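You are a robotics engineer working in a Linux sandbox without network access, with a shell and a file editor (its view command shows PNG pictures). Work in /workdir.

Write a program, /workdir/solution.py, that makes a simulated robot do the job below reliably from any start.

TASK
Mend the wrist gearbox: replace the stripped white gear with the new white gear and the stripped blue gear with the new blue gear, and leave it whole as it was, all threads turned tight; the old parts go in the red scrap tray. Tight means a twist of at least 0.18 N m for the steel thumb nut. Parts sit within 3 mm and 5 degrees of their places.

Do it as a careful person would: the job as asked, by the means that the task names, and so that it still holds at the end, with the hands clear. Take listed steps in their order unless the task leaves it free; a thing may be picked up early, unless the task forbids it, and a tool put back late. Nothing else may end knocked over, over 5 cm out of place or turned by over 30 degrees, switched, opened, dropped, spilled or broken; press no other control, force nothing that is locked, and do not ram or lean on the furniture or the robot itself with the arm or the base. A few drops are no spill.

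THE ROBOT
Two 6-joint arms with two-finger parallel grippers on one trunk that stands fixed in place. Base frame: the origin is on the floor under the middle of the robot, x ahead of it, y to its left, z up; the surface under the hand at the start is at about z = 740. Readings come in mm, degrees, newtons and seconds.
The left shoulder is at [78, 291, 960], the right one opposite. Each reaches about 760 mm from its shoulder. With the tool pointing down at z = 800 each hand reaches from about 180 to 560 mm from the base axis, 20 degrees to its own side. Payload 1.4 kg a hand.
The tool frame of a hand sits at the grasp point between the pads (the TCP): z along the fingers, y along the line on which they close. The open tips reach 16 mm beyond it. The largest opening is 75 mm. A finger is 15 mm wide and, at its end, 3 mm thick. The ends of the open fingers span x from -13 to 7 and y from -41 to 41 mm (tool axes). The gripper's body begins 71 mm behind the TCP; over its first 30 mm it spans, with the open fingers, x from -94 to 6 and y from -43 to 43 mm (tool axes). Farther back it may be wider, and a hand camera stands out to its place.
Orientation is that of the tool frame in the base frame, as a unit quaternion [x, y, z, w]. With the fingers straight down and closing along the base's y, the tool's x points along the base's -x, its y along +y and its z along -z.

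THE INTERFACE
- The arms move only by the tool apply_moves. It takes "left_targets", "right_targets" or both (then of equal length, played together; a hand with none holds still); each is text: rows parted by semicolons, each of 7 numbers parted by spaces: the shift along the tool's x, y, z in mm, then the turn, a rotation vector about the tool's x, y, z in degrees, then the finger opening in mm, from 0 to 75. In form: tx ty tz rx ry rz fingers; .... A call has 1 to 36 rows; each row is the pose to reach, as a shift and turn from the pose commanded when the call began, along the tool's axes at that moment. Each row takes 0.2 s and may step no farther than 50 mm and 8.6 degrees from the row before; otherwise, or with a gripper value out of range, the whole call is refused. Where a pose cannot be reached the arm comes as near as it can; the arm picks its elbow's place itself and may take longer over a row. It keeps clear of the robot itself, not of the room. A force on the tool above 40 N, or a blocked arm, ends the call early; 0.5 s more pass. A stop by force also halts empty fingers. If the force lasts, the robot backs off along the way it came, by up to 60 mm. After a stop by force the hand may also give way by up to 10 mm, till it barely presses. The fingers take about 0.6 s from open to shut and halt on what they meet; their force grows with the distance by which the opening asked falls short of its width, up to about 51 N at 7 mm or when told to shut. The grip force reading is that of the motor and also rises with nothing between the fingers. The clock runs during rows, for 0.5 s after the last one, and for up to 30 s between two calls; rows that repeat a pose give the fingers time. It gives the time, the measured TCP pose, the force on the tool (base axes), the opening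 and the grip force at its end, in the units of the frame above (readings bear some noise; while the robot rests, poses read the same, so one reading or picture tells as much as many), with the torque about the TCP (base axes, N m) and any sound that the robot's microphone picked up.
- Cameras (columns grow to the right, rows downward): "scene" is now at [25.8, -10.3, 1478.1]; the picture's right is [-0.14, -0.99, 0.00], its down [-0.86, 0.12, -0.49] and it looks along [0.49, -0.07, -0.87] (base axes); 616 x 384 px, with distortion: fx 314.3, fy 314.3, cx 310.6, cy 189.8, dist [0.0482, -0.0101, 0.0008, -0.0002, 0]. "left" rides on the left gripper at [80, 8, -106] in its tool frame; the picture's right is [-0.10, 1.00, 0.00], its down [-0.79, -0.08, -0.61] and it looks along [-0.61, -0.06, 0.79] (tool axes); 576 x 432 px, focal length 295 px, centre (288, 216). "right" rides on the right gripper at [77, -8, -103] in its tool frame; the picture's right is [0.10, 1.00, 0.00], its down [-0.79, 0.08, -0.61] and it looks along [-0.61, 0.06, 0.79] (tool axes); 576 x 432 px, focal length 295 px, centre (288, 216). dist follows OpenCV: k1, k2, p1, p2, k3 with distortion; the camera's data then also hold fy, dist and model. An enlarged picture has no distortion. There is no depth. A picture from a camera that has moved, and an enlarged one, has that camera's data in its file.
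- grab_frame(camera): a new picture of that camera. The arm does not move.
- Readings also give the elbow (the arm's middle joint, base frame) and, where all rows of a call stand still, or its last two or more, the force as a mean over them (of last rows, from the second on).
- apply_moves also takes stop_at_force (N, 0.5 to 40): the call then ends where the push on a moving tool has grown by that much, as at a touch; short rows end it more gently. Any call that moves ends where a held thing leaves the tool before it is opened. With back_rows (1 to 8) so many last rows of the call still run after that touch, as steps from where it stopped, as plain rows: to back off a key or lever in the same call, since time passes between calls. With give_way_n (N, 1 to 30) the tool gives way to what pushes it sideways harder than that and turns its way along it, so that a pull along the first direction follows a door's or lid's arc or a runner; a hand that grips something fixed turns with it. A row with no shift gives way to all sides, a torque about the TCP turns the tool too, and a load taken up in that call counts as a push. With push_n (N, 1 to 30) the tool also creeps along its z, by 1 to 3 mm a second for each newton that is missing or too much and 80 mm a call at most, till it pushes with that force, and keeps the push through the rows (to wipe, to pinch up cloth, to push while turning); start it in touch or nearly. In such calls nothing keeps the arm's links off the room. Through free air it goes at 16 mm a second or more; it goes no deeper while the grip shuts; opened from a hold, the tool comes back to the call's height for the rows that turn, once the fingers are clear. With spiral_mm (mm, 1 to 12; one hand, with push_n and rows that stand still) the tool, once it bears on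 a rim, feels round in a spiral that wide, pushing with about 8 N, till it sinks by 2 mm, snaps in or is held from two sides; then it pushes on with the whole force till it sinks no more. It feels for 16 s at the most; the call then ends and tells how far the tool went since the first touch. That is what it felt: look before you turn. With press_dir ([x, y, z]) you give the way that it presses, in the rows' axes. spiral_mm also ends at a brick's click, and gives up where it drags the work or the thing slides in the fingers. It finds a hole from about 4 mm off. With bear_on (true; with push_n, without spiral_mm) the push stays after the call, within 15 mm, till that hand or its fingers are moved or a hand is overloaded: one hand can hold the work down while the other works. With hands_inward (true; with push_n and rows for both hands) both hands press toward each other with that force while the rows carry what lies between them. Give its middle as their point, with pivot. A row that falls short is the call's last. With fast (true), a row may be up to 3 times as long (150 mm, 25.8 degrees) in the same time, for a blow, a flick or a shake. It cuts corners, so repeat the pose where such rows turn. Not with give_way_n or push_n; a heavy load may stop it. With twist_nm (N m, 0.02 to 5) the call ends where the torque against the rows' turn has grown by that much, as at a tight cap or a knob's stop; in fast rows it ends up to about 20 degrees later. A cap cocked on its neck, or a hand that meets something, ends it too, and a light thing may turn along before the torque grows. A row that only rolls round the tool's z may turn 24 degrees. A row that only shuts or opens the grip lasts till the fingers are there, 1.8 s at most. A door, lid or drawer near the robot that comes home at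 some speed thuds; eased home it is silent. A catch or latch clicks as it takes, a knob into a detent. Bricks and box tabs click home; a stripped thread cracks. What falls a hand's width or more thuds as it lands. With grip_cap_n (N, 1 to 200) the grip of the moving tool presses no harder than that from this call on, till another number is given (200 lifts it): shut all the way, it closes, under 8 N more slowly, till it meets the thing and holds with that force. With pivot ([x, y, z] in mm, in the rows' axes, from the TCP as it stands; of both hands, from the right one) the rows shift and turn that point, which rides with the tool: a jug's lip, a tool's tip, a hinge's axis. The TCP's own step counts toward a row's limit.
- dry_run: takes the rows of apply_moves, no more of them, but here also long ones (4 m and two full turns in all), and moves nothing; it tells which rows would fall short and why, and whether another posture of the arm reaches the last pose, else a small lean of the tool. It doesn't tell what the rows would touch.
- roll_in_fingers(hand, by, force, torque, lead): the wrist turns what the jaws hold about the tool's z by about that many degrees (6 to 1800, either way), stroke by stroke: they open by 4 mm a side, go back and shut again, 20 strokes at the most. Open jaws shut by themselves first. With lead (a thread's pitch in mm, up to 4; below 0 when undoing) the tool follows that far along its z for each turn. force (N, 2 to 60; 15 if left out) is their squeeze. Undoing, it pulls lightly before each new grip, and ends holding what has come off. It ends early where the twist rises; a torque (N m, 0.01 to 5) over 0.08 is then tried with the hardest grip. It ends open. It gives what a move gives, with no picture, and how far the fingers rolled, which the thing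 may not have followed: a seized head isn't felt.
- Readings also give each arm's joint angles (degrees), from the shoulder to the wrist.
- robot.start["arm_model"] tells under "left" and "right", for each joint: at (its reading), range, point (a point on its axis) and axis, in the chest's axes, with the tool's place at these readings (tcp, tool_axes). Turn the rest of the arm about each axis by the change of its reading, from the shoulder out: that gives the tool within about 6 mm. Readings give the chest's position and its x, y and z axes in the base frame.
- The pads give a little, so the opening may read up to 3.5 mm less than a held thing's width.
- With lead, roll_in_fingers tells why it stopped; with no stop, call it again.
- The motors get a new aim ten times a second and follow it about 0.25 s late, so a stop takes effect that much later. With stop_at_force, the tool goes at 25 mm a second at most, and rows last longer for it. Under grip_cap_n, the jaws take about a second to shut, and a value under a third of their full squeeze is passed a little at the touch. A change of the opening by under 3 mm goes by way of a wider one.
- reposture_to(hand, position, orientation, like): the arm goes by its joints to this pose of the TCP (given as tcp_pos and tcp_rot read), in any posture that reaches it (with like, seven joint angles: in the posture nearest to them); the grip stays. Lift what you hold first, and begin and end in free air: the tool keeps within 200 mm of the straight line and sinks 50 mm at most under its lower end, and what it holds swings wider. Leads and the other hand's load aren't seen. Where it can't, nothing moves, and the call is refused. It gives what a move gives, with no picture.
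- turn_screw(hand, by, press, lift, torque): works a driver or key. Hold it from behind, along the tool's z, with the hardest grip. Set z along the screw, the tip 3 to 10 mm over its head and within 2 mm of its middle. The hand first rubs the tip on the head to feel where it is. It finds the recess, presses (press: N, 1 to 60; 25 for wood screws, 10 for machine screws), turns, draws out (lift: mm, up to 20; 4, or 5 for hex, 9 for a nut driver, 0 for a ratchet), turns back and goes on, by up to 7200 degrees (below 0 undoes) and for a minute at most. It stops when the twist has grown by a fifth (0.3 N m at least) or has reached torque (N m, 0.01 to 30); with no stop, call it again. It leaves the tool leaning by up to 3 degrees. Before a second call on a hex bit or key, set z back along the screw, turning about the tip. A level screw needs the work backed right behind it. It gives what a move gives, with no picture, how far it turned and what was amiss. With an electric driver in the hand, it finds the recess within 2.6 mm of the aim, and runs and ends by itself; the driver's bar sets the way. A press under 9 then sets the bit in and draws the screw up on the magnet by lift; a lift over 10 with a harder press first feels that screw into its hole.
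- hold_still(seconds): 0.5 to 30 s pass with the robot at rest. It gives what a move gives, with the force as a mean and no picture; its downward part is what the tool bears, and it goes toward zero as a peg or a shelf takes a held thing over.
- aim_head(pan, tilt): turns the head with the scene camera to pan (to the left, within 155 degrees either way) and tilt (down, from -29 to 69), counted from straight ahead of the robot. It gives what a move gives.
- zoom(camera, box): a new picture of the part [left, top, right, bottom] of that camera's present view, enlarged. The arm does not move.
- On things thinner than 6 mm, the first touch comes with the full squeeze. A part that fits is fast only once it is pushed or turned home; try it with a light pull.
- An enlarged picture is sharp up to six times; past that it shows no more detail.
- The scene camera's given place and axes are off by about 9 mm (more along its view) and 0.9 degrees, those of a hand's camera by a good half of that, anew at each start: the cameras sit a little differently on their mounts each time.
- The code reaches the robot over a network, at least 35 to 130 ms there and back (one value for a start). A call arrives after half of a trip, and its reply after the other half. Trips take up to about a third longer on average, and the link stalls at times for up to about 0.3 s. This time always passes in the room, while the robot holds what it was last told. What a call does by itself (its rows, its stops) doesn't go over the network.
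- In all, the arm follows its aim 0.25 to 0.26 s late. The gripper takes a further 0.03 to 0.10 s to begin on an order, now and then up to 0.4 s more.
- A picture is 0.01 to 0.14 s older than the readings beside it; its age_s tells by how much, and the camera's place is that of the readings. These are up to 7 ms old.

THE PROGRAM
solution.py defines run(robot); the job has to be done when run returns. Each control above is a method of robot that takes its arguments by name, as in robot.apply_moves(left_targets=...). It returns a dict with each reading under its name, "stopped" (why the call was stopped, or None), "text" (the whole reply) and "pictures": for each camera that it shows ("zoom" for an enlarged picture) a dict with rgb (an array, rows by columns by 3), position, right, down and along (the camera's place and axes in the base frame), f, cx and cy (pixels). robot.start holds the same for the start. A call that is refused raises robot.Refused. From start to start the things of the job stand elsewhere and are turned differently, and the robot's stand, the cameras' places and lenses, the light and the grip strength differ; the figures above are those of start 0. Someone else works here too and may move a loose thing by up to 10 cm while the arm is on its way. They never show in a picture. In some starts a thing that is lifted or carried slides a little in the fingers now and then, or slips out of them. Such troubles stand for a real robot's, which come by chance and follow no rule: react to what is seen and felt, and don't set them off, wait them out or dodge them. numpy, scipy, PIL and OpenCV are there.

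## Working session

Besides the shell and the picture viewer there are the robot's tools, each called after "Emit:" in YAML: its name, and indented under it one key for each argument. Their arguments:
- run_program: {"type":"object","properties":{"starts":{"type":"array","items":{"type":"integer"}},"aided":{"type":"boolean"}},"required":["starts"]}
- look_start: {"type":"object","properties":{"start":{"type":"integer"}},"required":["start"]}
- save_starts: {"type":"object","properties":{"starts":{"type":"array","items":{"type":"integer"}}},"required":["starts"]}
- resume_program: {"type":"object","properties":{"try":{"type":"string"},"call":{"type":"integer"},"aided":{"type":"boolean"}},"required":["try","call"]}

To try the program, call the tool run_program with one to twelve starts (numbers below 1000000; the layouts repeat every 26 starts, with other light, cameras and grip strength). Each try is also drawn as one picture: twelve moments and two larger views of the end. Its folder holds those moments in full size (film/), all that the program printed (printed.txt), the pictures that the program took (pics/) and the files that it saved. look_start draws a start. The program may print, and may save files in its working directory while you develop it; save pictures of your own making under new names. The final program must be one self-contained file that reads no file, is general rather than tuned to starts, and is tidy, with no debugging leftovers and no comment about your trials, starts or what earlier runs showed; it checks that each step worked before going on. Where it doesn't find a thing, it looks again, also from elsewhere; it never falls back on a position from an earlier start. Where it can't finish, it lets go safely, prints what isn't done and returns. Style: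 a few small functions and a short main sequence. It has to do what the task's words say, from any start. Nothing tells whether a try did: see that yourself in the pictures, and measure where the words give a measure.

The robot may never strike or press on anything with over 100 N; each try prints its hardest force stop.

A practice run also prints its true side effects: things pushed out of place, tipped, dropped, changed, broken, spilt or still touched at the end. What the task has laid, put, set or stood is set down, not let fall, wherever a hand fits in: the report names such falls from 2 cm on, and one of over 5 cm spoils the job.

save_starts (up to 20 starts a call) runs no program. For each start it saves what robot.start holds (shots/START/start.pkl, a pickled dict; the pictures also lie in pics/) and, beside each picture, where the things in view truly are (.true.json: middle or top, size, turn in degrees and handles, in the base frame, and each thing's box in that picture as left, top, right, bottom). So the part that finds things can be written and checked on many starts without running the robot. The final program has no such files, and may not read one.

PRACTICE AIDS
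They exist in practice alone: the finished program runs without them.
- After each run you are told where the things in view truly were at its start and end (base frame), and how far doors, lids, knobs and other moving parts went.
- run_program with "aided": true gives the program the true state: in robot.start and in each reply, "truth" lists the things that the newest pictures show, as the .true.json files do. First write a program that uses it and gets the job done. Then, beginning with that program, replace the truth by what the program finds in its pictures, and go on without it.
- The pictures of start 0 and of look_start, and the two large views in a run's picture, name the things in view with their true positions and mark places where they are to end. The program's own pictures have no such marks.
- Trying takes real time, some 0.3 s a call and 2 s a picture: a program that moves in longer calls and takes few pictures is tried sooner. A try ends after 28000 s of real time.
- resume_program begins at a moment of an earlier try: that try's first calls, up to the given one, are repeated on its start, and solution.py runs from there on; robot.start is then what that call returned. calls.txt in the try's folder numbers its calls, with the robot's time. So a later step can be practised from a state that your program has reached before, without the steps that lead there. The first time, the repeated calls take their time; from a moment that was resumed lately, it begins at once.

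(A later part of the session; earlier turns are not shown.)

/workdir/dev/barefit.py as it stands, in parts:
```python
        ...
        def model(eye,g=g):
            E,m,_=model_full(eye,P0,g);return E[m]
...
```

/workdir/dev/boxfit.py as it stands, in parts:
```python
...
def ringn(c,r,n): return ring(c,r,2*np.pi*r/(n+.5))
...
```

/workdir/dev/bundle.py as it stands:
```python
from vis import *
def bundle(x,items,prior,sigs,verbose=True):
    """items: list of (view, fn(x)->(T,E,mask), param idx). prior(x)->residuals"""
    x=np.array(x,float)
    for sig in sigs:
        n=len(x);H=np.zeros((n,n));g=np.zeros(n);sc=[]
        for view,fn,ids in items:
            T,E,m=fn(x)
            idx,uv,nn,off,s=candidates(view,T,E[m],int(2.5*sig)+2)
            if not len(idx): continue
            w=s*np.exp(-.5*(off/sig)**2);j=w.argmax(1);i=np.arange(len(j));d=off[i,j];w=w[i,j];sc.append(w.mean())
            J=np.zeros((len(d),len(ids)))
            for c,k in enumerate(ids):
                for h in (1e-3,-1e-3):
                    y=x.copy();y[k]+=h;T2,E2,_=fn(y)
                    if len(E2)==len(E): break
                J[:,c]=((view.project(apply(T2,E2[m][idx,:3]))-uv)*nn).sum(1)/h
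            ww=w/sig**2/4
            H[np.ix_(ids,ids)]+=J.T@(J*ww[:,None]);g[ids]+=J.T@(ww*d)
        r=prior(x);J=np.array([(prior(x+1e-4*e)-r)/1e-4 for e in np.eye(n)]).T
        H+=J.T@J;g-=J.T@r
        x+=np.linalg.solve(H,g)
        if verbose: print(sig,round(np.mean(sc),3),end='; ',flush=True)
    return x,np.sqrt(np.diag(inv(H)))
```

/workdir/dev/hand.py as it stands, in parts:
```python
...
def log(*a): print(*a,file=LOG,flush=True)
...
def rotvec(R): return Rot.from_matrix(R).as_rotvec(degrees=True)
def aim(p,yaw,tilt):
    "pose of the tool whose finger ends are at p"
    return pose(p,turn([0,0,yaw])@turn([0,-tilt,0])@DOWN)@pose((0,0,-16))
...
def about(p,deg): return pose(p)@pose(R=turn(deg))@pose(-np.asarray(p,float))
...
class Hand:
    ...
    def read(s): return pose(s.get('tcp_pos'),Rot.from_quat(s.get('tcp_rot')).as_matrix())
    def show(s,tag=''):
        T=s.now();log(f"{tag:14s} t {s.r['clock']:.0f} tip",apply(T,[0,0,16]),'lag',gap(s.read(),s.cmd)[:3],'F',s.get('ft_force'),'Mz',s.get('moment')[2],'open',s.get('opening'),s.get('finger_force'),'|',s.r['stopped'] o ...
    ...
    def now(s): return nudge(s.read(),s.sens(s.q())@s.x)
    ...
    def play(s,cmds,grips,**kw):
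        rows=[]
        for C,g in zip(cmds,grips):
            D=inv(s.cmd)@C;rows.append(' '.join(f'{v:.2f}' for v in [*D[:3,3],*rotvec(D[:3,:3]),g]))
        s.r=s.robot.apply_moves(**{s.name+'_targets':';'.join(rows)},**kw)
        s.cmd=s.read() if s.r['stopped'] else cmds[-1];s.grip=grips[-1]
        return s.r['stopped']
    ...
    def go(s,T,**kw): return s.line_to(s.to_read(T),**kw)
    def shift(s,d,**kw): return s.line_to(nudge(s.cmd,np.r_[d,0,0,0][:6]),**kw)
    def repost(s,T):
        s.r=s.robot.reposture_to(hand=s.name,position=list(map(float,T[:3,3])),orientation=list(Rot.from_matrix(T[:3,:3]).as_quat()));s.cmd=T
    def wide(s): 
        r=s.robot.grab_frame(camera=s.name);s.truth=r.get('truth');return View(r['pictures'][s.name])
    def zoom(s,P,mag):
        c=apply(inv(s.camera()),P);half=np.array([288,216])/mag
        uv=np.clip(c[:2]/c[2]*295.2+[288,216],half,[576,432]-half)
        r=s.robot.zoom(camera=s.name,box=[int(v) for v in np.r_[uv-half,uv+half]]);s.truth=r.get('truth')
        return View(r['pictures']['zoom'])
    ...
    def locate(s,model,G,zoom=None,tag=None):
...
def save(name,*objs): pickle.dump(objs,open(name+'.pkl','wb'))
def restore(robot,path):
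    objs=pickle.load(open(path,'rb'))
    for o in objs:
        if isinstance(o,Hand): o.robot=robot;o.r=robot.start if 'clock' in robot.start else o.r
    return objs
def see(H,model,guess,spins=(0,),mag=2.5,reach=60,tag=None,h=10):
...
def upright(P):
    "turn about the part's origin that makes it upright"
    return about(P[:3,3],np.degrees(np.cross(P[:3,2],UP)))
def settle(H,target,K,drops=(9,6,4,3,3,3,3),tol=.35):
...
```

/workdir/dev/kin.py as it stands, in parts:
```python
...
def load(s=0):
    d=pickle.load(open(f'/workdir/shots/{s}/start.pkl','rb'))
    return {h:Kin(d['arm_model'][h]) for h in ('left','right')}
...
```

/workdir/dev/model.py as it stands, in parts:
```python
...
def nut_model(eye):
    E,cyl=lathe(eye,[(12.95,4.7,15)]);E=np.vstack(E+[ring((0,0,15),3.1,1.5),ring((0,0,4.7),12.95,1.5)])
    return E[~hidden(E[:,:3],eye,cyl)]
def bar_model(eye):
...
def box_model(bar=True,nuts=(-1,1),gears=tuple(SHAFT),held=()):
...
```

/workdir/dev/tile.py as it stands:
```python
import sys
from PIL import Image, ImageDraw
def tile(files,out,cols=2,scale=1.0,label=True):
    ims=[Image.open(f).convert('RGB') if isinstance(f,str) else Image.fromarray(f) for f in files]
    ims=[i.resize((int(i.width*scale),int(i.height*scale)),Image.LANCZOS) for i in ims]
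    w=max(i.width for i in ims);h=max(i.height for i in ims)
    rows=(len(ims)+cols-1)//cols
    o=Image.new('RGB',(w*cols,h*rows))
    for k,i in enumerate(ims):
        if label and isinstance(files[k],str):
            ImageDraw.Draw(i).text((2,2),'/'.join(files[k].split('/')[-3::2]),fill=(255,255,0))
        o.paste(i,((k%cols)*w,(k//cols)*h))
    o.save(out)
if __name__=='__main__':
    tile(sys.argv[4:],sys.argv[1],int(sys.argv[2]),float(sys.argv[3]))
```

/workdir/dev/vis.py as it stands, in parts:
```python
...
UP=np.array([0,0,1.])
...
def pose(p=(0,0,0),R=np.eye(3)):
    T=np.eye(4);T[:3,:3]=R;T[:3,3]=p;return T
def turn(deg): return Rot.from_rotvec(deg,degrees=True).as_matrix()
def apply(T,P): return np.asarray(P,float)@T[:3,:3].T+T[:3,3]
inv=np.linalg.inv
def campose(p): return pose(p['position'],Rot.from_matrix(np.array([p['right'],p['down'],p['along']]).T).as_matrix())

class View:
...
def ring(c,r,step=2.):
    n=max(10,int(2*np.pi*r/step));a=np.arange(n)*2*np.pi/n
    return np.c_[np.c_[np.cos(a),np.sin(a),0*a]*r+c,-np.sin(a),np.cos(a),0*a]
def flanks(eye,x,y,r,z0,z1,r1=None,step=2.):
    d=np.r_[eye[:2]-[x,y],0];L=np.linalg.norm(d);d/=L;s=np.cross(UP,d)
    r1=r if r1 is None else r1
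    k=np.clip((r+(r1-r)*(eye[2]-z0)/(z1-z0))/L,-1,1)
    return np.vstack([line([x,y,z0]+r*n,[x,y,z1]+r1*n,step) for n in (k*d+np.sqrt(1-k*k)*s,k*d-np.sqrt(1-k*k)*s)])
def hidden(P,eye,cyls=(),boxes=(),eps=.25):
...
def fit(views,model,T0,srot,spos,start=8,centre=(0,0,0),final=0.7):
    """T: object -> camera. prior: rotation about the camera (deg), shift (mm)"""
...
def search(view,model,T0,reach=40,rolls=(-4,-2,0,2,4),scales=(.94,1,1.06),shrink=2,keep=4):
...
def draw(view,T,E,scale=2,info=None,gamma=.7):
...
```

Emit:
resume_program:
  try: "runs/012_start0"
  call: 311
  aided: true

```text
start 0: the program ran to its end; ended at 512 s after 85 calls; force stops 0; side effects: none; picture: runs/013_start0/film.png
truly, at the start (base frame, mm): white gear middle [495.0, 230.0, 759.0], turned -79.0 degrees; blue gear middle [401.0, 212.0, 755.0], turned -150.0 degrees; brass gear middle [490.0, 18.0, 809.0], turned -90.0 degrees; bearing bar middle [490.0, 50.0, 824.0], turned -90.0 degrees; steel thumb nut middle [490.0, 138.0, 835.0], turned -90.0 degrees; steel thumb nut middle [490.0, -38.0, 835.0], turned -90.0 degrees; stripped white gear middle [490.0, 82.0, 800.0], turned -90.0 degrees; stripped blue gear middle [490.0, 50.0, 804.0], turned -90.0 degrees; red scrap tray top [490.0, -240.0, 744.0], turned -90.0 degrees; red scrap tray middle [490.0, -240.0, 754.0], turned -90.0 degrees; leaflet middle [683.0, 128.0, 873.0], turned -99.0 degrees
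truly, at the end (base frame, mm): white gear middle [490.0, 82.0, 800.0], turned -79.0 degrees; blue gear middle [490.0, 50.0, 804.0], turned -156.0 degrees; brass gear middle [490.0, 18.0, 809.0], turned -109.0 degrees; bearing bar middle [340.0, 51.0, 744.0], turned -90.0 degrees; steel thumb nut middle [388.0, 128.0, 747.0], turned -104.0 degrees; steel thumb nut middle [392.0, 82.0, 747.0], turned -96.0 degrees; stripped white gear middle [341.0, -129.0, 759.0], turned -110.0 degrees; stripped blue gear middle [398.0, -128.0, 755.0], turned -108.0 degrees; red scrap tray top [490.0, -240.0, 744.0], turned -90.0 degrees; leaflet middle [683.0, 128.0, 873.0], turned -99.0 degrees; red scrap tray middle [490.0, -240.0, 754.0], turned -90.0 degrees
```

```bash
cd /workdir; cut -c1-170 runs/013_start0/log.txt; cd runs/013_start0; python3 ../../dev/tile.py /tmp/a.png 3 .66 dbg_white0.png dbg_white1.png dbg_white2.png dbg_blue0.png dbg_blue1.png dbg_blue2.png dbg_brass0.png dbg_brass1.png dbg_brass2.png
```

```text
  see white0 score 0.76 [493.8 229.6 740.2] lean [-0.  -0.3]
[([495.0, 230.0, 759.0], -79.0, 0)]
shut           t 438 tip [493.  231.5 766.9] lag [-0.7  1.9  1.7] F [0.3 0.7 0.8] Mz 0.01 open 11.5 51.2 | 
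  see white1 score 0.74 [490.3  83.1 843.8] lean [ 0.1 -0.2]
[([490.0, 82.0, 863.0], -83.0, 0)]
  locate white2 spread 2.6 score 0.67 moved [-0.1 -0.8  0.3 -0.  -0.1 -0.1] left [-0.5 -0.1 -0.2  0.  -0.2  0. ]
part [490.3  82.2 844. ] [([490.0, 82.0, 863.0], -83.0, 0)]
   err [ 1.5 -3.4  1.3 -0.3 -0.2 -0.1] jlag [-19. -26.  66.  -8.  17. -11.]
   err [-0.3 -0.1 -1.6  0.1  0.2  0. ] jlag [-20. -51.  75. -14.  18. -17.]
   err [-0.9  0.8 -1.   0.2  0.2  0.2] jlag [-19. -56.  67. -28.   8. -33.]
   err [-0.1 -0.3  1.   0.  -0.1  0. ] jlag [-26. -40.  62. -28.  -2. -41.]
   err [ 0.4 -0.1  0.6 -0.  -0.2  0.2] jlag [-29. -23.  41.  -4. -16. -55.]
   err [ 0.8  1.2  1.3 -0.   0.1 -0.2] jlag [ -5. -27.  80. -45.   7. -17.]
   err [ 0.   0.4 -0.2 -0.   0.1 -0.3] jlag [  4. -32.  85. -50.  28.  19.]
part [489.9  82.4 832. ] [([490.0, 82.0, 850.0], -83.0, 0)]
down           t 452 tip [488.6  83.1 846.8] lag [-1.4  2.4  2.6] F [-0.8  0.   0.1] Mz 0.0 open 11.5 50.7 | 
      part [-0.  32.7 80.6] [([490.0, 82.0, 840.0], -83.0, 0)]
down           t 455 tip [488.8  82.5 815.2] lag [0. 0. 0.] F [-1.7  0.   0.9] Mz 0.05 open 11.5 51.2 | stopped in row 14 (left hand): the force on the tool changed by as
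      part [ 0.2 32.  49. ] [([490.0, 81.0, 808.0], -83.0, 1)]
turn           t 456 tip [489.2  82.6 814.7] lag [ 0.2  0.1 -0.5] F [-4.6  2.5  0.6] Mz -0.06 open 11.5 51.1 | 
      part [ 0.3 32.  48.5] [([490.0, 81.0, 807.0], -81.0, 1)]
down           t 458 tip [488.9  82.2 812.6] lag [0. 0. 0.] F [-0.3 -0.2 -1.6] Mz 0.03 open 11.5 51.3 | stopped in row 3 (left hand): the force on the tool changed by as 
      part [ 0.2 31.6 46.4] [([490.0, 81.0, 805.0], -81.0, 1)]
turn           t 458 tip [489.   82.4 812.8] lag [-0.   0.2  0.2] F [-4.1  1.4 -1.4] Mz -0.04 open 11.5 51.5 | 
      part [ 0.2 32.  46.6] [([490.0, 81.0, 805.0], -78.0, 1)]
down           t 460 tip [489.   82.5 809.7] lag [0. 0. 0.] F [ 2.3 -1.4  0.1] Mz -0.04 open 11.5 50.9 | stopped in row 3 (left hand): the force on the tool changed by as
      part [ 0.2 32.  43.6] [([490.0, 81.0, 802.0], -78.0, 1)]
turn           t 461 tip [488.8  82.  808.9] lag [-0.4 -0.6 -0.8] F [-6.   2.6 -0.1] Mz -0.09 open 11.5 50.9 | 
      part [-0.  31.8 42.7] [([490.0, 81.0, 802.0], -76.0, 1)]
down           t 462 tip [488.9  82.6 807.9] lag [-0.3 -0.1  2.9] F [-5.8  1.7  4.1] Mz -0.09 open 11.5 51.2 | 
      part [-0.  32.4 41.7] [([490.0, 81.0, 801.0], -76.0, 1)]
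open           t 464 tip [489.2  82.3 851.7] lag [-0.2  0.1 -3. ] F [ 1.8 -1.6 -2. ] Mz -0.02 open 24.5 0.1 | 
      part [ 0.4 32.1 85.5] [([490.0, 81.0, 800.0], -77.0, 0)]
  see blue0 score 0.80 [401.  212.4 740.4] lean [-0.  -0.3]
[([401.0, 212.0, 755.0], -150.0, 0)]
shut           t 471 tip [401.2 214.2 761.3] lag [0.  1.6 2. ] F [ 0.7 -0.8  1.7] Mz 0.0 open 12.1 51.0 | 
  see blue1 score 0.78 [491.8  49.8 842.3] lean [-0.1 -0. ]
[([492.0, 50.0, 857.0], -151.0, 0)]
  locate blue2 spread 2.8 score 0.68 moved [-0.1 -0.7  0.3 -0.  -0.1 -0.1] left [-0.2  0.1 -0.2 -0.  -0.1 -0. ]
part [491.8  49.8 842.3] [([492.0, 50.0, 857.0], -151.0, 0)]
   err [-0.4 -0.5  0.5 -0.5  0.2 -0.2] jlag [ 15.  15. -15.   9.  60.  14.]
   err [ 0.2 -0.3 -1.1 -0.3 -0.1 -0.3] jlag [ 22.  31. -70.  73.  90.  41.]
   err [-0.5 -0.7  0.5 -0.1  0.3 -0.2] jlag [ 23.  19. -34.  34. 120.  56.]
   err [ 0.2  0.   0.4  0.3 -0.   0.2] jlag [14.  5.  1.  2. 89. 39.]
   err [-0.3  1.  -0.9  0.2 -0.   0.2] jlag [ 11.   7. -23.  12.  59.  29.]
   err [ 0.   0.2  0.  -0.1  0.   0.2] jlag [ 16.  11. -30.  16.  62.  10.]
part [490.   49.8 831.5] [([491.0, 51.0, 846.0], -151.0, 0)]
down           t 484 tip [489.3  50.1 837.8] lag [ 0.7 -0.1  1.5] F [-0.7  0.2  1.1] Mz -0.03 open 12.1 50.6 | 
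      part [-0.1 -0.1 77.5] [([490.0, 50.0, 832.0], -151.0, 0)]
down           t 487 tip [489.8  50.5 810.8] lag [0. 0. 0.] F [-4.   1.8 -1.4] Mz 0.0 open 12.1 51.3 | stopped in row 11 (left hand): the force on the tool changed by as 
      part [ 0.4  0.3 50.4] [([490.0, 50.0, 805.0], -151.0, 0)]
open           t 489 tip [489.3  52.7 858. ] lag [-0.6  2.8 -2.5] F [-5.6  3.1 -0.5] Mz 0.01 open 24.1 0.0 | 
      part [-0.1  2.7 97.7] [([490.0, 50.0, 804.0], -152.0, 0)]
  see brass0 score 0.76 [428.6 -68.4 740.6] lean [0.2 0.1]
[([429.0, -67.0, 750.0], -111.0, 0)]
shut           t 496 tip [429.2 -68.8 751.9] lag [ 0.5 -0.4  1.3] F [-2.6  3.1  4. ] Mz -0.03 open 23.2 50.9 | 
  see brass1 score 0.72 [485.9  21.  842. ] lean [ 0.5 -0.7]
[([487.0, 23.0, 851.0], -109.0, 1)]
  locate brass2 spread 3.0 score 0.69 moved [ 0.8  1.3 -0.8  0.1  0.1  0.2] left [ 0.3 -0.1  0.   0.   0.1  0. ]
part [486.8  23.  841. ] [([487.0, 23.0, 851.0], -109.0, 1)]
   err [ 3.  -3.2  0.9 -0.5 -0.2 -0. ] jlag [  4. -61. 121. -18.  36.  -5.]
   err [-0.2  0.1  0.9 -0.2 -0.2 -0.2] jlag [  6. -17.  58.  32.  45.  16.]
   err [-0.3 -0.4 -1.3 -0.1 -0.1 -0.3] jlag [  4.   2. -10. 101.  59.  42.]
   err [-1.4 -0.4  1.2  0.1  0.3  0.1] jlag [-5. -4. 36. 26. 64. 23.]
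   err [-0.2  0.2 -0.3  0.3  0.1  0.1] jlag [-14. -27.  75. -15.  37.  10.]
part [490.2  18.3 831.8] [([490.0, 17.0, 842.0], -109.0, 0)]
down           t 507 tip [489.3  18.2 827.9] lag [-1.8  2.9 -1.7] F [ 0.4  0.1 -1.1] Mz 0.0 open 23.2 50.6 | 
      part [ -0.7 -31.7  76.6] [([490.0, 18.0, 827.0], -109.0, 0)]
down           t 509 tip [489.8  18.7 809.6] lag [-1.3  3.1  0.5] F [ 4.  -3.5  3.9] Mz 0.05 open 23.2 50.9 | 
      part [ -0.1 -31.1  58.3] [([490.0, 18.0, 809.0], -109.0, 0)]
open           t 512 tip [489.8  13.6 857.6] lag [-1.5 -1.2 -1.3] F [-0.1  0.2 -1.7] Mz 0.01 open 40.1 0.1 | 
      part [ -0.2 -36.3 106.2] [([490.0, 18.0, 809.0], -109.0, 0)]
```

View /tmp/a.png

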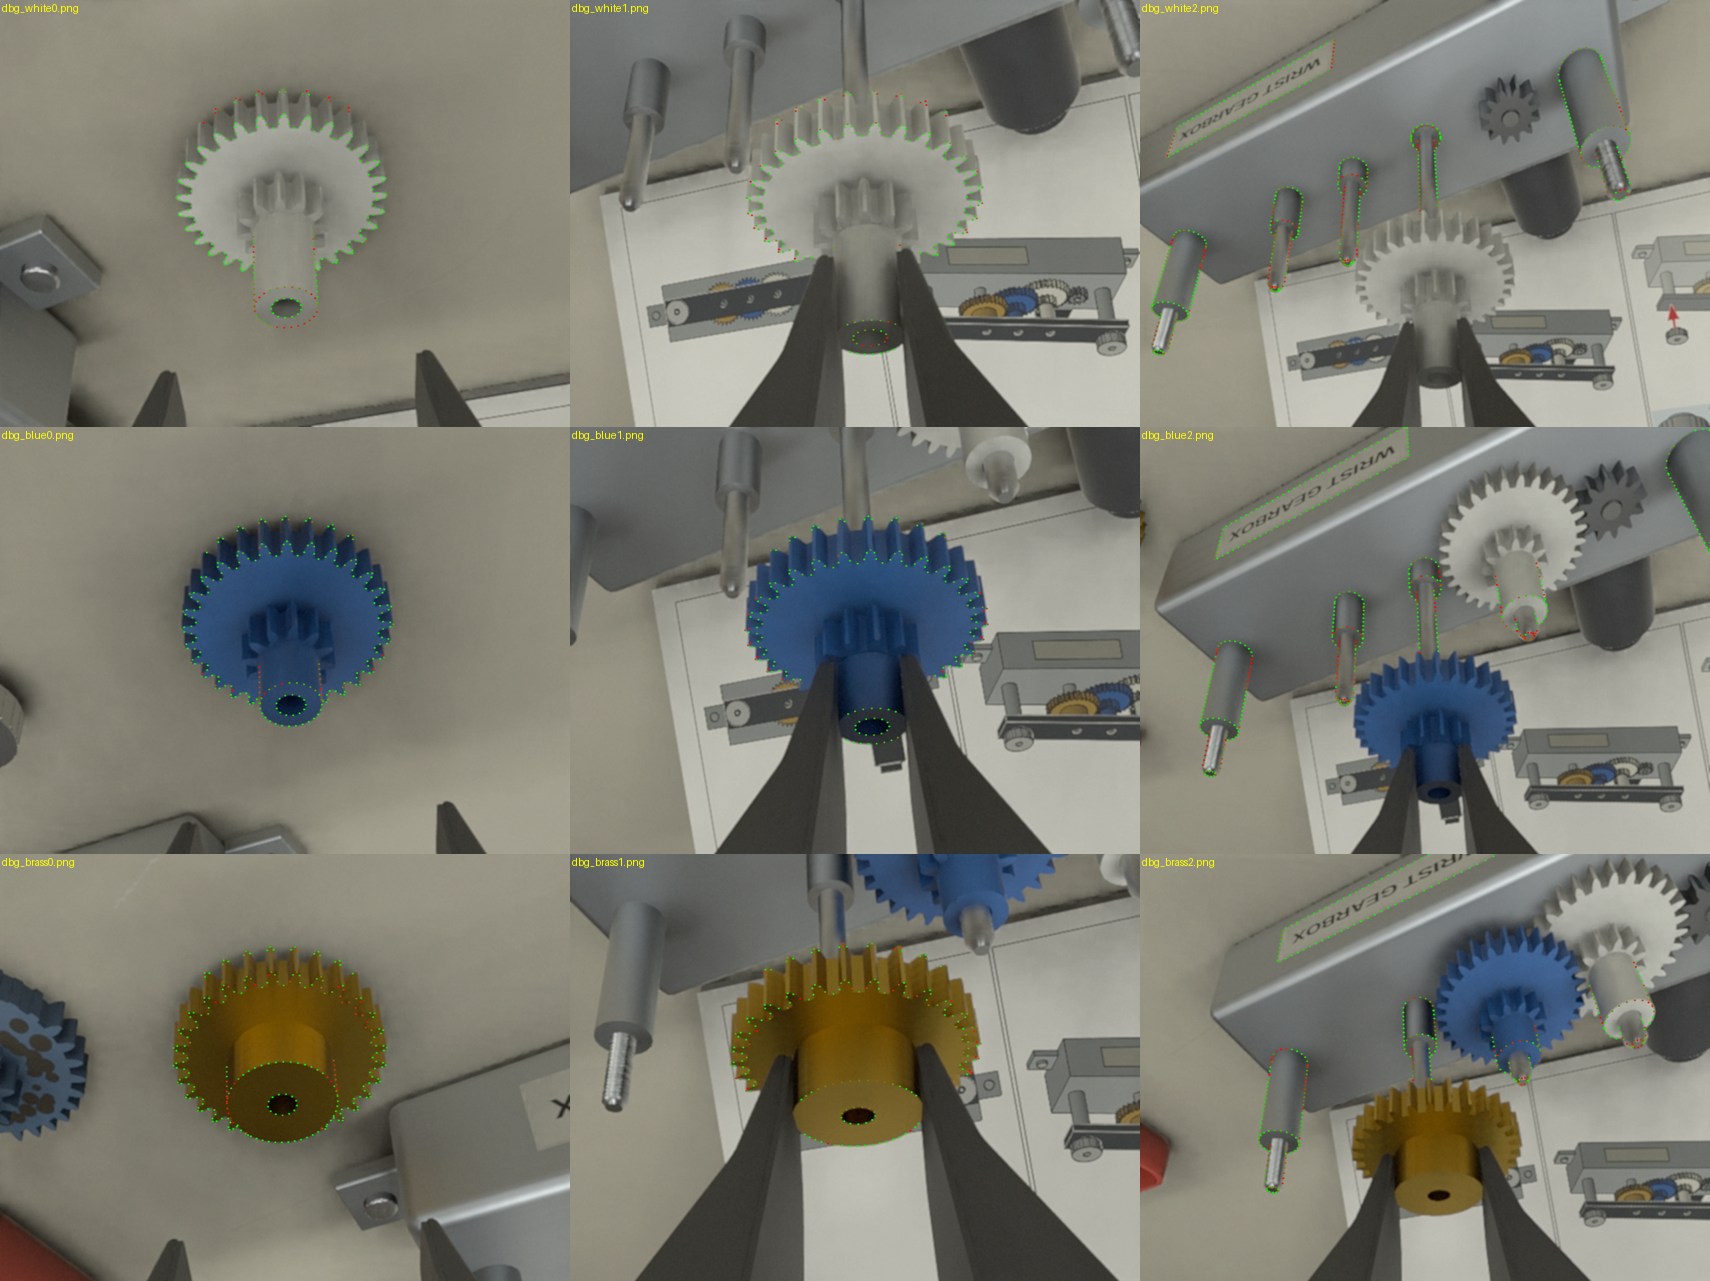

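```bash
cd /workdir; tail -1 runs/013_start0/calls.txt | cut -c1-200; cat > solution.py <<'EOF'
import sys,os,time
sys.path.insert(0,'/workdir/dev')
from hand import *
from model import *
def tr(H,n): return [(t['centre'],t['yaw'],t['tilt']) for t in H.truth if n==t['name'] and 'centre' in t]
def run(robot):
    H,G=restore(robot,'/workdir/runs/013_start0/s_brass.pkl')
    H.cmd=H.read()
    def st(tag):
        H.show(tag);P=H.now()@K;H.wide();log('      part',apply(inv(G),P[:3,3]),tr(H,name));return P[2,3]-740
    name='bearing bar';p=(340,51,740);yaw=-90
    H.go(aim([p[0],p[1],880],yaw,20),grip=55);H.go(aim([p[0],p[1],800],yaw,20),rest=1)
    P,sc=see(H,bar_model,pose(p),mag=1.01,tag='bar0');log(tr(H,name))
    H.go(aim(P[:3,3]+[0,0,8],yaw,20),step=15);H.shift([0,0,-10],stop_at_force=6,step=3);H.show('touch');H.shift([0,0,1.5]);H.shift([0,0,0],grip=0);H.show('shut')
    K=inv(H.now())@P
    H.shift([0,0,120])
    H.go(aim(apply(G,[-45,0,125]),yaw,20),rest=1)
    P,sc=see(H,bar_model,H.now()@K,mag=1.01,reach=20,tag='bar1');log(tr(H,name));K=inv(H.now())@P
    H.locate(box_model(False,()),G,(apply(G,[0,-30,70]),1.7),'bar2')
    P=H.now()@K;log('part',P[:3,3],tr(H,name),rotvec(P[:3,:3]))
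    target=G@pose((0,0,100))@inv(K)
    settle(H,target,K);z=st('over')
    H.shift([0,0,-12],stop_at_force=8,step=3);z=st('down')
    if z>97:
        H.shift([0,0,0],push_n=8,spiral_mm=4,press_dir=list(H.cmd[:3,:3].T@-UP),rest=2);log(H.r['text']);H.cmd=H.read();z=st('spiral')
    for k in range(4):
        H.shift([0,0,80-z-3],stop_at_force=8,step=3);z=st('down')
        if z<82: break
    H.shift([0,0,0],grip=50);H.shift([0,0,50]);st('open')
    save('s_bar',H,G)
    name='steel thumb nut';p=(388,128,740);yaw=20
    H.go(aim([p[0],p[1],880],yaw,22),grip=44);H.go(aim([p[0],p[1],790],yaw,22),rest=1)
    P,sc=see(H,nut_model,pose(p),mag=3.5,tag='nut0');log(tr(H,name))
    H.go(aim(P[:3,3]+[0,0,5.5],yaw,22),step=8,rest=1);H.shift([0,0,0],grip=0);H.show('shut')
    K=inv(H.now())@P
    H.shift([0,0,110])
    H.go(aim(apply(G,[0,88,122]),yaw,22),rest=1)
    P,sc=see(H,nut_model,H.now()@K,mag=3.5,reach=30,tag='nut1');log(tr(H,name));K=inv(H.now())@P
    c=apply(inv(G),P[:3,3])
    H.locate(box_model(True,(),held=[(c[0],c[1],13.5,c[2],c[2]+15)]),G,(apply(G,[0,70,80]),2),'nut2')
    P=H.now()@K;log('part',P[:3,3],tr(H,name))
    target=pose(apply(G,[0,88,100])-P[:3,3])@upright(P)@H.now()
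    settle(H,target,K);z=st('over')
    H.shift([0,0,-14],stop_at_force=6,step=2);z=st('down');H.zoom(apply(G,[0,88,95]),4)
    save('s_nut',H,G,K)
EOF
```

```text
396 511.6 s grab_frame
```

Emit:
resume_program:
  try: "runs/013_start0"
  call: 396
  aided: true

```text
start 0: the program ran to its end; ended at 576 s after 50 calls; force stops 0; side effects: gear nut0 is still touched; picture: runs/014_start0/film.png
truly, at the start (base frame, mm): white gear middle [495.0, 230.0, 759.0], turned -79.0 degrees; blue gear middle [401.0, 212.0, 755.0], turned -150.0 degrees; brass gear middle [490.0, 18.0, 809.0], turned -90.0 degrees; bearing bar middle [490.0, 50.0, 824.0], turned -90.0 degrees; steel thumb nut middle [490.0, 138.0, 835.0], turned -90.0 degrees; steel thumb nut middle [490.0, -38.0, 835.0], turned -90.0 degrees; stripped white gear middle [490.0, 82.0, 800.0], turned -90.0 degrees; stripped blue gear middle [490.0, 50.0, 804.0], turned -90.0 degrees; red scrap tray top [490.0, -240.0, 744.0], turned -90.0 degrees; red scrap tray middle [490.0, -240.0, 754.0], turned -90.0 degrees; leaflet middle [683.0, 128.0, 873.0], turned -99.0 degrees
truly, at the end (base frame, mm): white gear middle [490.0, 82.0, 800.0], turned -79.0 degrees; blue gear middle [490.0, 50.0, 804.0], turned -156.0 degrees; brass gear middle [490.0, 18.0, 809.0], turned -109.0 degrees; bearing bar middle [490.0, 50.0, 824.0], turned -90.0 degrees; steel thumb nut middle [495.0, 141.0, 847.0], turned -104.0 degrees; steel thumb nut middle [392.0, 82.0, 747.0], turned -96.0 degrees; stripped white gear middle [341.0, -129.0, 759.0], turned -110.0 degrees; stripped blue gear middle [398.0, -128.0, 755.0], turned -108.0 degrees; red scrap tray top [490.0, -240.0, 744.0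], turned -90.0 degrees; leaflet middle [683.0, 128.0, 873.0], turned -99.0 degrees; red scrap tray middle [490.0, -240.0, 754.0], turned -90.0 degrees
```

```bash
cd /workdir; cut -c1-170 runs/014_start0/log.txt; cd runs/014_start0; python3 ../../dev/tile.py /tmp/a.png 3 .66 dbg_bar0.png dbg_bar1.png dbg_bar2.png dbg_nut0.png dbg_nut1.png dbg_nut2.png
```

```text
  see bar0 score 0.91 [338.5  48.5 738.9] lean [-0.   0.6]
[([340.0, 51.0, 744.0], -90.0, 0)]
touch          t 519 tip [340.5  49.3 743.7] lag [0. 0. 0.] F [0.4 0.6 1.6] Mz 0.01 open 55.3 0.0 | stopped in row 4 (left hand): the force on the tool changed by as much
shut           t 521 tip [340.   49.1 744.3] lag [-0.5 -0.2 -0.9] F [0.4 0.3 0.4] Mz -0.01 open 29.5 50.9 | 
  see bar1 score 0.87 [443.2  51.1 859.5] lean [-0.3 -0.6]
[([443.0, 52.0, 864.0], -90.0, 1)]
  locate bar2 spread 2.4 score 0.62 moved [ 0.6  1.5 -0.4  0.1 -0.   0.1] left [ 0.2 -0.1 -0.8 -0.1 -0.1 -0.1]
part [443.3  51.6 859.6] [([443.0, 52.0, 864.0], -90.0, 1)] [ 0.6 -0.4 -0.3]
   err [ 0.2 -1.5  2.  -0.5  0.3  0.1] jlag [  7. -22.  81. -57.  54.  -9.]
   err [ 1.9  0.4  1.4 -0.1 -0.4  0.1] jlag [ 20.  -7.  83. -35.  50.  -4.]
   err [-0.1 -0.3 -0.  -0.1 -0.1  0. ] jlag [ 16.  17.  37.   5.  47. -12.]
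   err [-0.7 -0.9 -0.8  0.1 -0.  -0.1] jlag [ -0.  14.  25.  16.  37. -13.]
   err [-1.   0.7 -1.5  0.1  0.2  0.1] jlag [  2.  19. -18.  33.  37. -18.]
   err [ 1.4 -0.3  1.9  0.  -0.   0.1] jlag [  5. -10.  79. -29.  30. -26.]
   err [-0.7  1.4 -1.4  0.   0.2 -0.2] jlag [ 18. -11.  47. -28.  46.  12.]
over           t 533 tip [489.2  50.2 847.7] lag [-1.6  0.2 -0.5] F [-3.   1.3 -1.5] Mz 0.03 open 29.5 51.0 | 
      part [ -0.7   0.  103.9] [([489.0, 50.0, 849.0], -90.0, 1)]
down           t 535 tip [489.7  50.  842.1] lag [0. 0. 0.] F [ 2.5 -1.2 -1.1] Mz -0.03 open 29.5 50.8 | stopped in row 4 (left hand): the force on the tool changed by as
      part [-0.2 -0.2 98.3] [([490.0, 50.0, 842.0], -90.0, 1)]
clock: 553.2
left_tcp_pos: [491.2, 48.4, 837.8]
left_tcp_rot: [0.699, 0.691, -0.111, 0.143]
left_ft_force: [2.2, -0.6, 9.2]
left_mean force: [-0.31, 0.37, 7.8]
left_moment: [0.08, 0.08, -0.16]
left_opening: 29.5
left_finger_force: 51.1
left_joint angles: [28.9, 49.3, 0.0, 66.2, 51.9, 73.2, -59.8]
left_elbow: [253.1, 194.0, 1131.8]
right_tcp_pos: [250.1, -450.2, 949.7]
right_tcp_rot: [0.001, 1.0, -0.003, -0.002]
right_ft_force: [0.7, 0.1, 0.1]
right_mean force: [0.0, -0.04, -0.02]
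right_moment: [0.02, 0.0, 0.02]
right_opening: 75.1
right_finger_force: 0.1
right_joint angles: [-32.5, 1.7, 0.0, 109.8, 68.4, 90.3, -32.4]
right_elbow: [84.2, -315.2, 1224.2]
left joints allow a turn about the tool's z of: [50.0, -180.0]
the left tool went since the first touch: [0.7, -0.1, -0.7]
chest position: [-0.1, -0.1, 960.1]
chest axes: [[1.0, 0.0, 0.0002], [0.0, 1.0, 0.0], [-0.0002, 0.0, 1.0]]
head pan, tilt: [-8.2, 60.3]
spiral         t 553 tip [489.5  49.6 821.1] lag [0. 0. 0.] F [ 2.2 -0.6  9.2] Mz -0.16 open 29.5 51.1 | 
      part [-0.4 -0.8 77.4] [([490.0, 50.0, 824.0], -90.0, 1)]
down           t 554 tip [489.4  49.5 821. ] lag [-0.1 -0.1  0.3] F [1.5 0.4 8.4] Mz -0.02 open 29.5 50.9 | 
      part [-0.4 -0.9 77.2] [([490.0, 50.0, 824.0], -90.0, 1)]
open           t 556 tip [487.   52.3 863. ] lag [-2.4  3.2 -7.6] F [-0.4 -0.4 -0.9] Mz 0.03 open 49.7 0.2 | 
      part [ -2.9   2.1 119.2] [([490.0, 50.0, 824.0], -90.0, 0)]
  see nut0 score 0.57 [389.  131.2 740.2] lean [-0.3 -0.6]
[([388.0, 128.0, 747.0], -104.0, 0), ([392.0, 82.0, 747.0], -96.0, 0)]
shut           t 565 tip [385.7 136.1 743.9] lag [-3.2  4.7 -1.9] F [ 0.8 -1.4  3.3] Mz -0.05 open 24.8 50.6 | 
  see nut1 score 0.31 [483.3 139.8 855.1] lean [-1.2 -0.4]
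[([488.0, 140.0, 860.0], -104.0, 0), ([392.0, 82.0, 747.0], -96.0, 0)]
  locate nut2 spread 3.0 score 0.66 moved [-0.5 -1.3  0.1 -0.  -0.  -0.1] left [-0.3 -0.3 -0.2  0.1 -0.1  0.1]
part [482.7 137.1 855.6] [([488.0, 140.0, 860.0], -104.0, 0), ([392.0, 82.0, 747.0], -96.0, 0)]
   err [ 4.4 -3.2  4.7 -1.4 -0.7 -0.2] jlag [ 26.  32.  54.  43. 106.  26.]
   err [-0.1 -0.7  0.5 -0.3 -0.4  0.1] jlag [ 20.  78. -19. 113. 112.   4.]
   err [-0.2  0.   0.3  0.  -0.3  0.2] jlag [ 14. 104. -61. 144.  93. -18.]
   err [ 0.7 -0.4 -0.1  0.1  0.2 -0.1] jlag [13. 61. 10. 92. 95. -7.]
   err [-0.2 -0.5 -1.9  0.1  0.2 -0.1] jlag [ 6. 25. 30. 84. 96. -2.]
   err [ 0.3 -0.1 -0.6  0.1  0.1 -0.1] jlag [ 4. -1. 60. 66. 92. 10.]
over           t 574 tip [492.5 140.3 843.6] lag [-4.6  4.5 -2.9] F [-0.3 -0.1  1. ] Mz -0.06 open 24.8 51.0 | 
      part [ -0.3  88.1 103.6] [([495.0, 141.0, 847.0], -104.0, 1), ([392.0, 82.0, 747.0], -96.0, 0)]
down           t 576 tip [492.3 140.1 843.7] lag [0. 0. 0.] F [-1.3  0.2  0.4] Mz -0.02 open 24.8 51.3 | stopped in row 2 (left hand): the force on the tool changed by as
      part [ -0.5  87.9 103.7] [([495.0, 141.0, 847.0], -104.0, 1), ([392.0, 82.0, 747.0], -96.0, 0)]
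```

View /tmp/a.png

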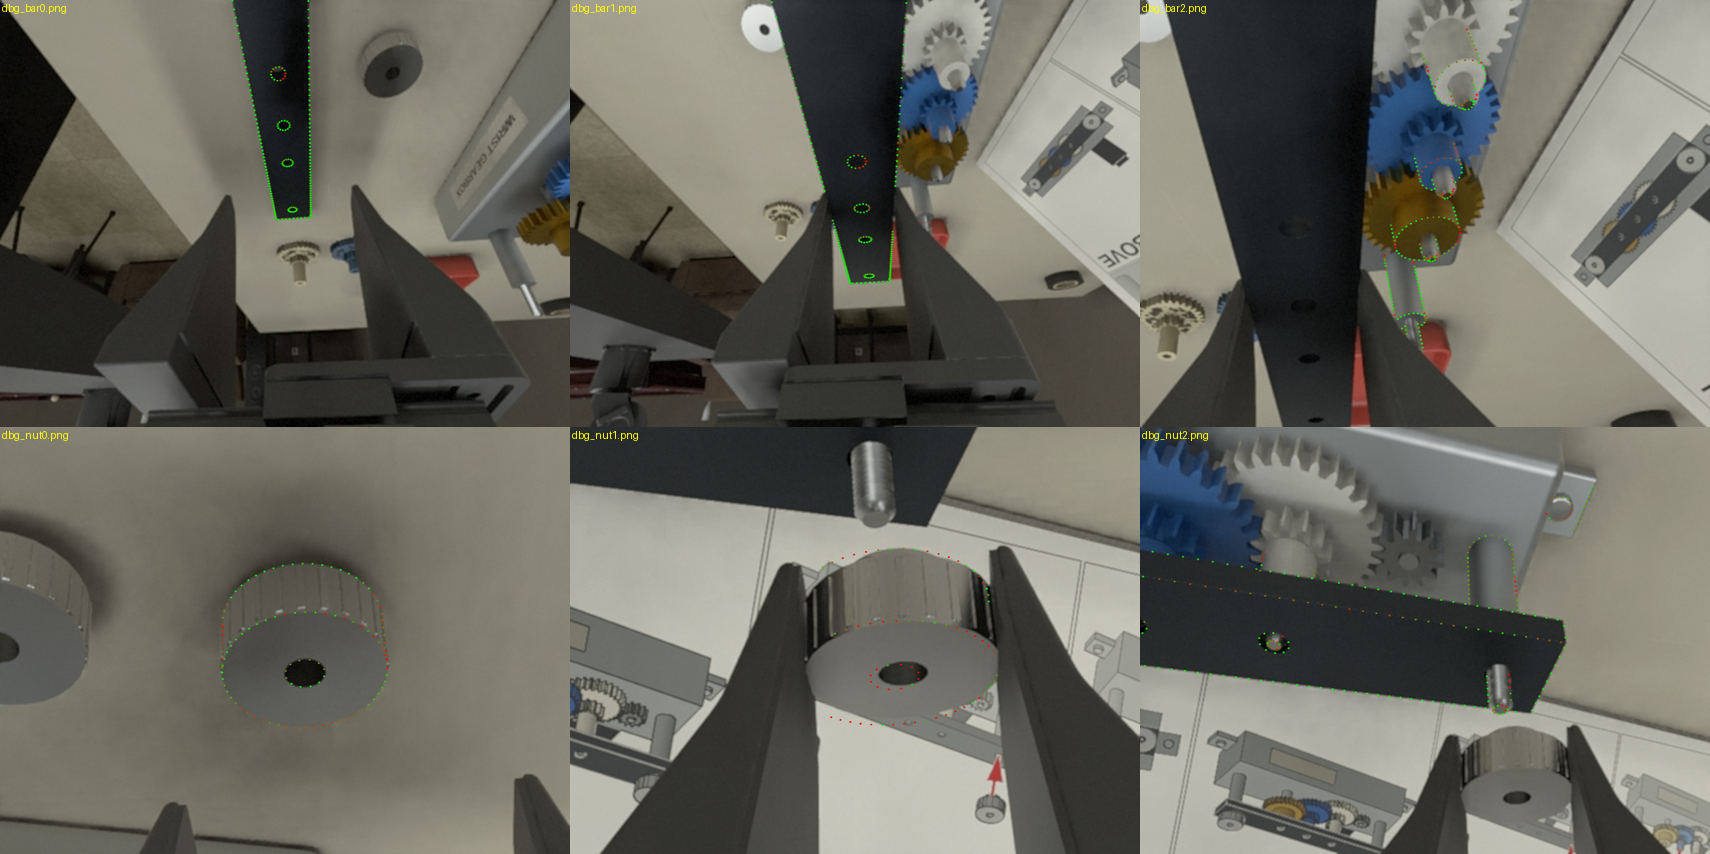

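```bash
cd /workdir; grep -n " 55[5-7]\.[0-9] s" runs/014_start0/calls.txt | cut -c1-100; ls runs/014_start0/pics | tr '\n' ' '; cat > dev/nutfit.py <<'EOF'
import sys;sys.path.insert(0,'/workdir/dev')
from vis import *
from bundle import bundle
from boxfit import ringn
from tile import tile
import json,time,glob
from PIL import Image
np.set_printoptions(precision=2,suppress=True,linewidth=200)
def lp(f):
    p=json.load(open(f+'.json'));p['rgb']=np.array(Image.open(f+'.png').convert('RGB'));return p
def nut(eye,p):
    r,z,cr,b=p
    E=np.vstack([ringn((0,0,15),r,50),ringn((0,0,z),r,50),ringn((0,0,15),b,20),ringn((0,0,0),cr,40),flanks(eye,0,0,r,5,15,step=1.5)])
    return E,~hidden(E[:,:3],eye,[(0,0,r,z,15),(0,0,cr,0,z)])
p0=[12.95,4.7,9,3.1]
Z=sorted(glob.glob('runs/014_start0/pics/*zoom.json'))
D=[]
for f,c in((Z[3],(388,128,740)),(Z[4],(488,140,852.5)),(Z[6],(495,141,840))):
    p=lp(f[:-5]);v=View(p);T0=inv(campose(p))@pose(c)
    m=lambda eye:(lambda E,k:E[k])(*nut(eye,p0))
    cand=[fit([v],m,T,4,5,3,T[:3,3]) for T in search(v,m,T0,120,(-3,0,3),(.88,.92,.96,1,1.04,1.08,1.12),keep=8)]
    T,sc,info=max(cand,key=lambda c:c[1]);print(f,np.array([c[1] for c in cand]));D.append(dict(v=v,T=T))
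n=4;x=np.r_[p0,np.zeros(6*len(D))];x0=x.copy();items=[]
for k,d in enumerate(D):
    def fn(x,d=d,k=k):
        z=x[n+6*k:n+6*k+6];T=d['T']@pose(z[:3],turn(z[3:]))
        return T,*nut(inv(d['T'])[:3,3],x[:4])
    d['fn']=fn;items.append((d['v'],fn,list(range(n))+list(range(n+6*k,n+6*k+6))))
sd=np.r_[.03,.5,2,.3,np.ones(6*len(D))*3]
x,s=bundle(x,items,lambda x:(x-x0)/sd,[4,3,2,1.5,1,1,1]);print(x[:4],s[:4])
ims=[]
for d in D:
    m=lambda eye:(lambda E,k:E[k])(*nut(eye,x[:4]))
    T,sc,info=fit([d['v']],m,d['fn'](x)[0],3,3,1.5,d['T'][:3,3]);print(sc,np.sqrt(np.diag(info['cov']))*[57,57,57,1,1,1])
    ims.append(draw(d['v'],T,info['E'],1.5,info)[50:550,150:720])
tile(ims,'dev/t.png',3)
EOF
python3 dev/nutfit.py
```

```text
424:424 555.2 s apply_moves
425:425 556.3 s apply_moves
426:426 556.4 s grab_frame
447_left.json 447_left.png 450_zoom.json 450_zoom.png 457_zoom.json 457_zoom.png 458_left.json 458_left.png 459_zoom.json 459_zoom.png 469_left.json 469_left.png 471_left.json 471_left.png 473_left.json 473_left.png 475_left.json 475_left.png 478_left.json 478_left.png 482_zoom.json 482_zoom.png 487_zoom.json 487_zoom.png 488_left.json 488_left.png 489_zoom.json 489_zoom.png 496_left.json 496_left.png 498_left.json 498_left.png 499_zoom.json 499_zoom.png runs/014_start0/pics/482_zoom.json [0.54 0.58 0.55 0.58 0.56 0.55 0.34 0.55]
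runs/014_start0/pics/487_zoom.json [0.48 0.48 0.42 0.41 0.41 0.46 0.48 0.48]
runs/014_start0/pics/499_zoom.json [0.46 0.51 0.38 0.39 0.44 0.5  0.46 0.51]
4 0.834; 3 0.817; 2 0.764; 1.5 0.716; 1 0.638; 1 0.643; 1 0.657; [12.95  4.76  8.16  3.21] [0.03 0.09 0.15 0.05]
0.6588179638757224 [0.41 2.56 1.6  0.12 0.11 0.47]
0.5195413319947519 [0.33 2.54 1.6  0.08 0.05 0.37]
0.5929573535372804 [0.33 2.53 1.59 0.06 0.05 0.31]
```

View /workdir/dev/t.png

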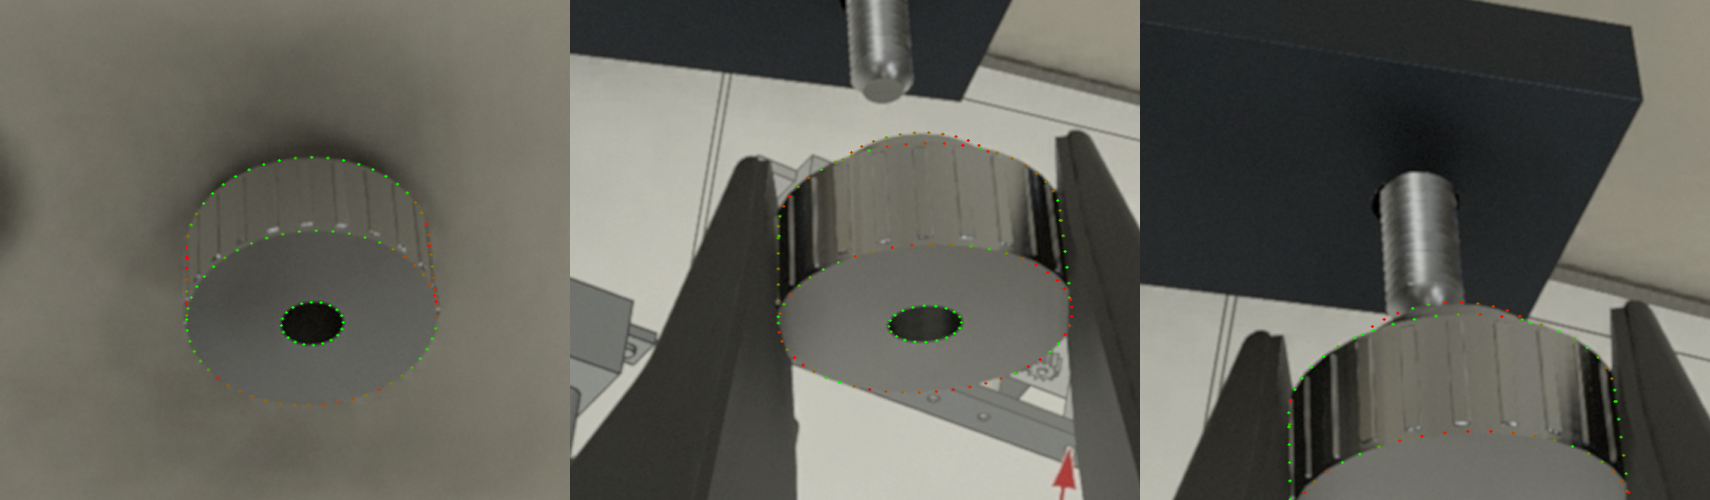

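```bash
cd /workdir; python3 - <<'EOF'
s=open('dev/model.py').read()
s=s.replace("""E+[ring((0,0,15),3.1,1.5),ring((0,0,4.7),12.95,1.5)])
    return E[~hidden(E[:,:3],eye,cyl)]""","""E+[ring((0,0,15),3.2,1),ring((0,0,4.8),12.95,1.5),ring((0,0,0),8.1,1.5)])
    return E[~hidden(E[:,:3],eye,cyl+[(0,0,8.1,0,4.8)])]""")
open('dev/model.py','w').write(s)
EOF
cat > solution.py <<'EOF'
import sys,os,time
sys.path.insert(0,'/workdir/dev')
from hand import *
from model import *
def tr(H,n): return [(t['centre'],t['yaw'],t['tilt']) for t in H.truth if n==t['name'] and 'centre' in t]
def run(robot):
    H,G=restore(robot,'/workdir/runs/014_start0/s_bar.pkl')
    H.cmd=H.read();H.show('a');t0=time.time()
    H.repost(H.read());H.show('resync');log(time.time()-t0)
    def st(tag):
        H.show(tag);P=H.now()@K;H.wide();log('      part',apply(inv(G),P[:3,3]),tr(H,name));return P[2,3]-740
    name='steel thumb nut';p=(388,128,740);yaw=20;t=22
    H.go(aim([p[0],p[1],880],yaw,22),grip=44);H.go(aim([p[0],p[1],790],yaw,22),rest=1)
    P,sc=see(H,nut_model,pose(p),mag=3.5,tag='nut0');log(tr(H,name))
    H.go(aim(P[:3,3]+[0,0,5.5],yaw,22),step=8,rest=1);H.shift([0,0,0],grip=0);H.show('shut')
    K=inv(H.now())@P
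    H.shift([0,0,110])
    H.go(aim(apply(G,[0,88,122]),yaw,22),rest=1)
    P,sc=see(H,nut_model,H.now()@K,mag=3.5,reach=50,tag='nut1');log(tr(H,name));K=inv(H.now())@P
    c=apply(inv(G),P[:3,3])
    H.locate(box_model(True,(),held=[(c[0],c[1],13.5,c[2],c[2]+15)]),G,(apply(G,[0,70,80]),2),'nut2')
    P=H.now()@K;log('part',P[:3,3],tr(H,name))
    target=pose(apply(G,[0,88,100])-P[:3,3])@upright(P)@H.now()
    settle(H,target,K);z=st('over')
    H.shift([0,0,-14],stop_at_force=6,step=2);z=st('down');H.zoom(apply(G,[0,88,95]),4)
    if z>97:
        H.shift([0,0,0],push_n=5,spiral_mm=4,press_dir=list(H.cmd[:3,:3].T@-UP),rest=2);log(H.r['text']);H.cmd=H.read();z=st('spiral')
    save('s_nut',H,G,K)
    N=apply(G,[0,88,0])
    cm=[about(N,[0,0,-a])@H.cmd for a in np.arange(8,89,8)]
    H.play(cm,[0]*len(cm));z=st('turn')
    H.shift([0,0,5],stop_at_force=8,step=1.5);z=st('pull')
EOF
```

```text
(no output)
```

Emit:
resume_program:
  try: "runs/014_start0"
  call: 426
  aided: true

```text
start 0: the program ran to its end; ended at 582 s after 24 calls; force stops 0; side effects: gear nut0 is still touched; picture: runs/015_start0/film.png
truly, at the start (base frame, mm): white gear middle [495.0, 230.0, 759.0], turned -79.0 degrees; blue gear middle [401.0, 212.0, 755.0], turned -150.0 degrees; brass gear middle [490.0, 18.0, 809.0], turned -90.0 degrees; bearing bar middle [490.0, 50.0, 824.0], turned -90.0 degrees; steel thumb nut middle [490.0, 138.0, 835.0], turned -90.0 degrees; steel thumb nut middle [490.0, -38.0, 835.0], turned -90.0 degrees; stripped white gear middle [490.0, 82.0, 800.0], turned -90.0 degrees; stripped blue gear middle [490.0, 50.0, 804.0], turned -90.0 degrees; red scrap tray top [490.0, -240.0, 744.0], turned -90.0 degrees; red scrap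 tray middle [490.0, -240.0, 754.0], turned -90.0 degrees; leaflet middle [683.0, 128.0, 873.0], turned -99.0 degrees
truly, at the end (base frame, mm): white gear middle [490.0, 82.0, 800.0], turned -79.0 degrees; blue gear middle [490.0, 50.0, 804.0], turned -156.0 degrees; brass gear middle [490.0, 18.0, 809.0], turned -109.0 degrees; bearing bar middle [490.0, 50.0, 824.0], turned -90.0 degrees; steel thumb nut middle [490.0, 138.0, 841.0], turned 167.0 degrees; steel thumb nut middle [392.0, 82.0, 747.0], turned -96.0 degrees; stripped white gear middle [341.0, -129.0, 759.0], turned -110.0 degrees; stripped blue gear middle [398.0, -128.0, 755.0], turned -108.0 degrees; red scrap tray top [490.0, -240.0, 744.0], turned -90.0 degrees; leaflet middle [683.0, 128.0, 873.0], turned -99.0 degrees; red scrap tray middle [490.0, -240.0, 754.0], turned -90.0 degrees
```

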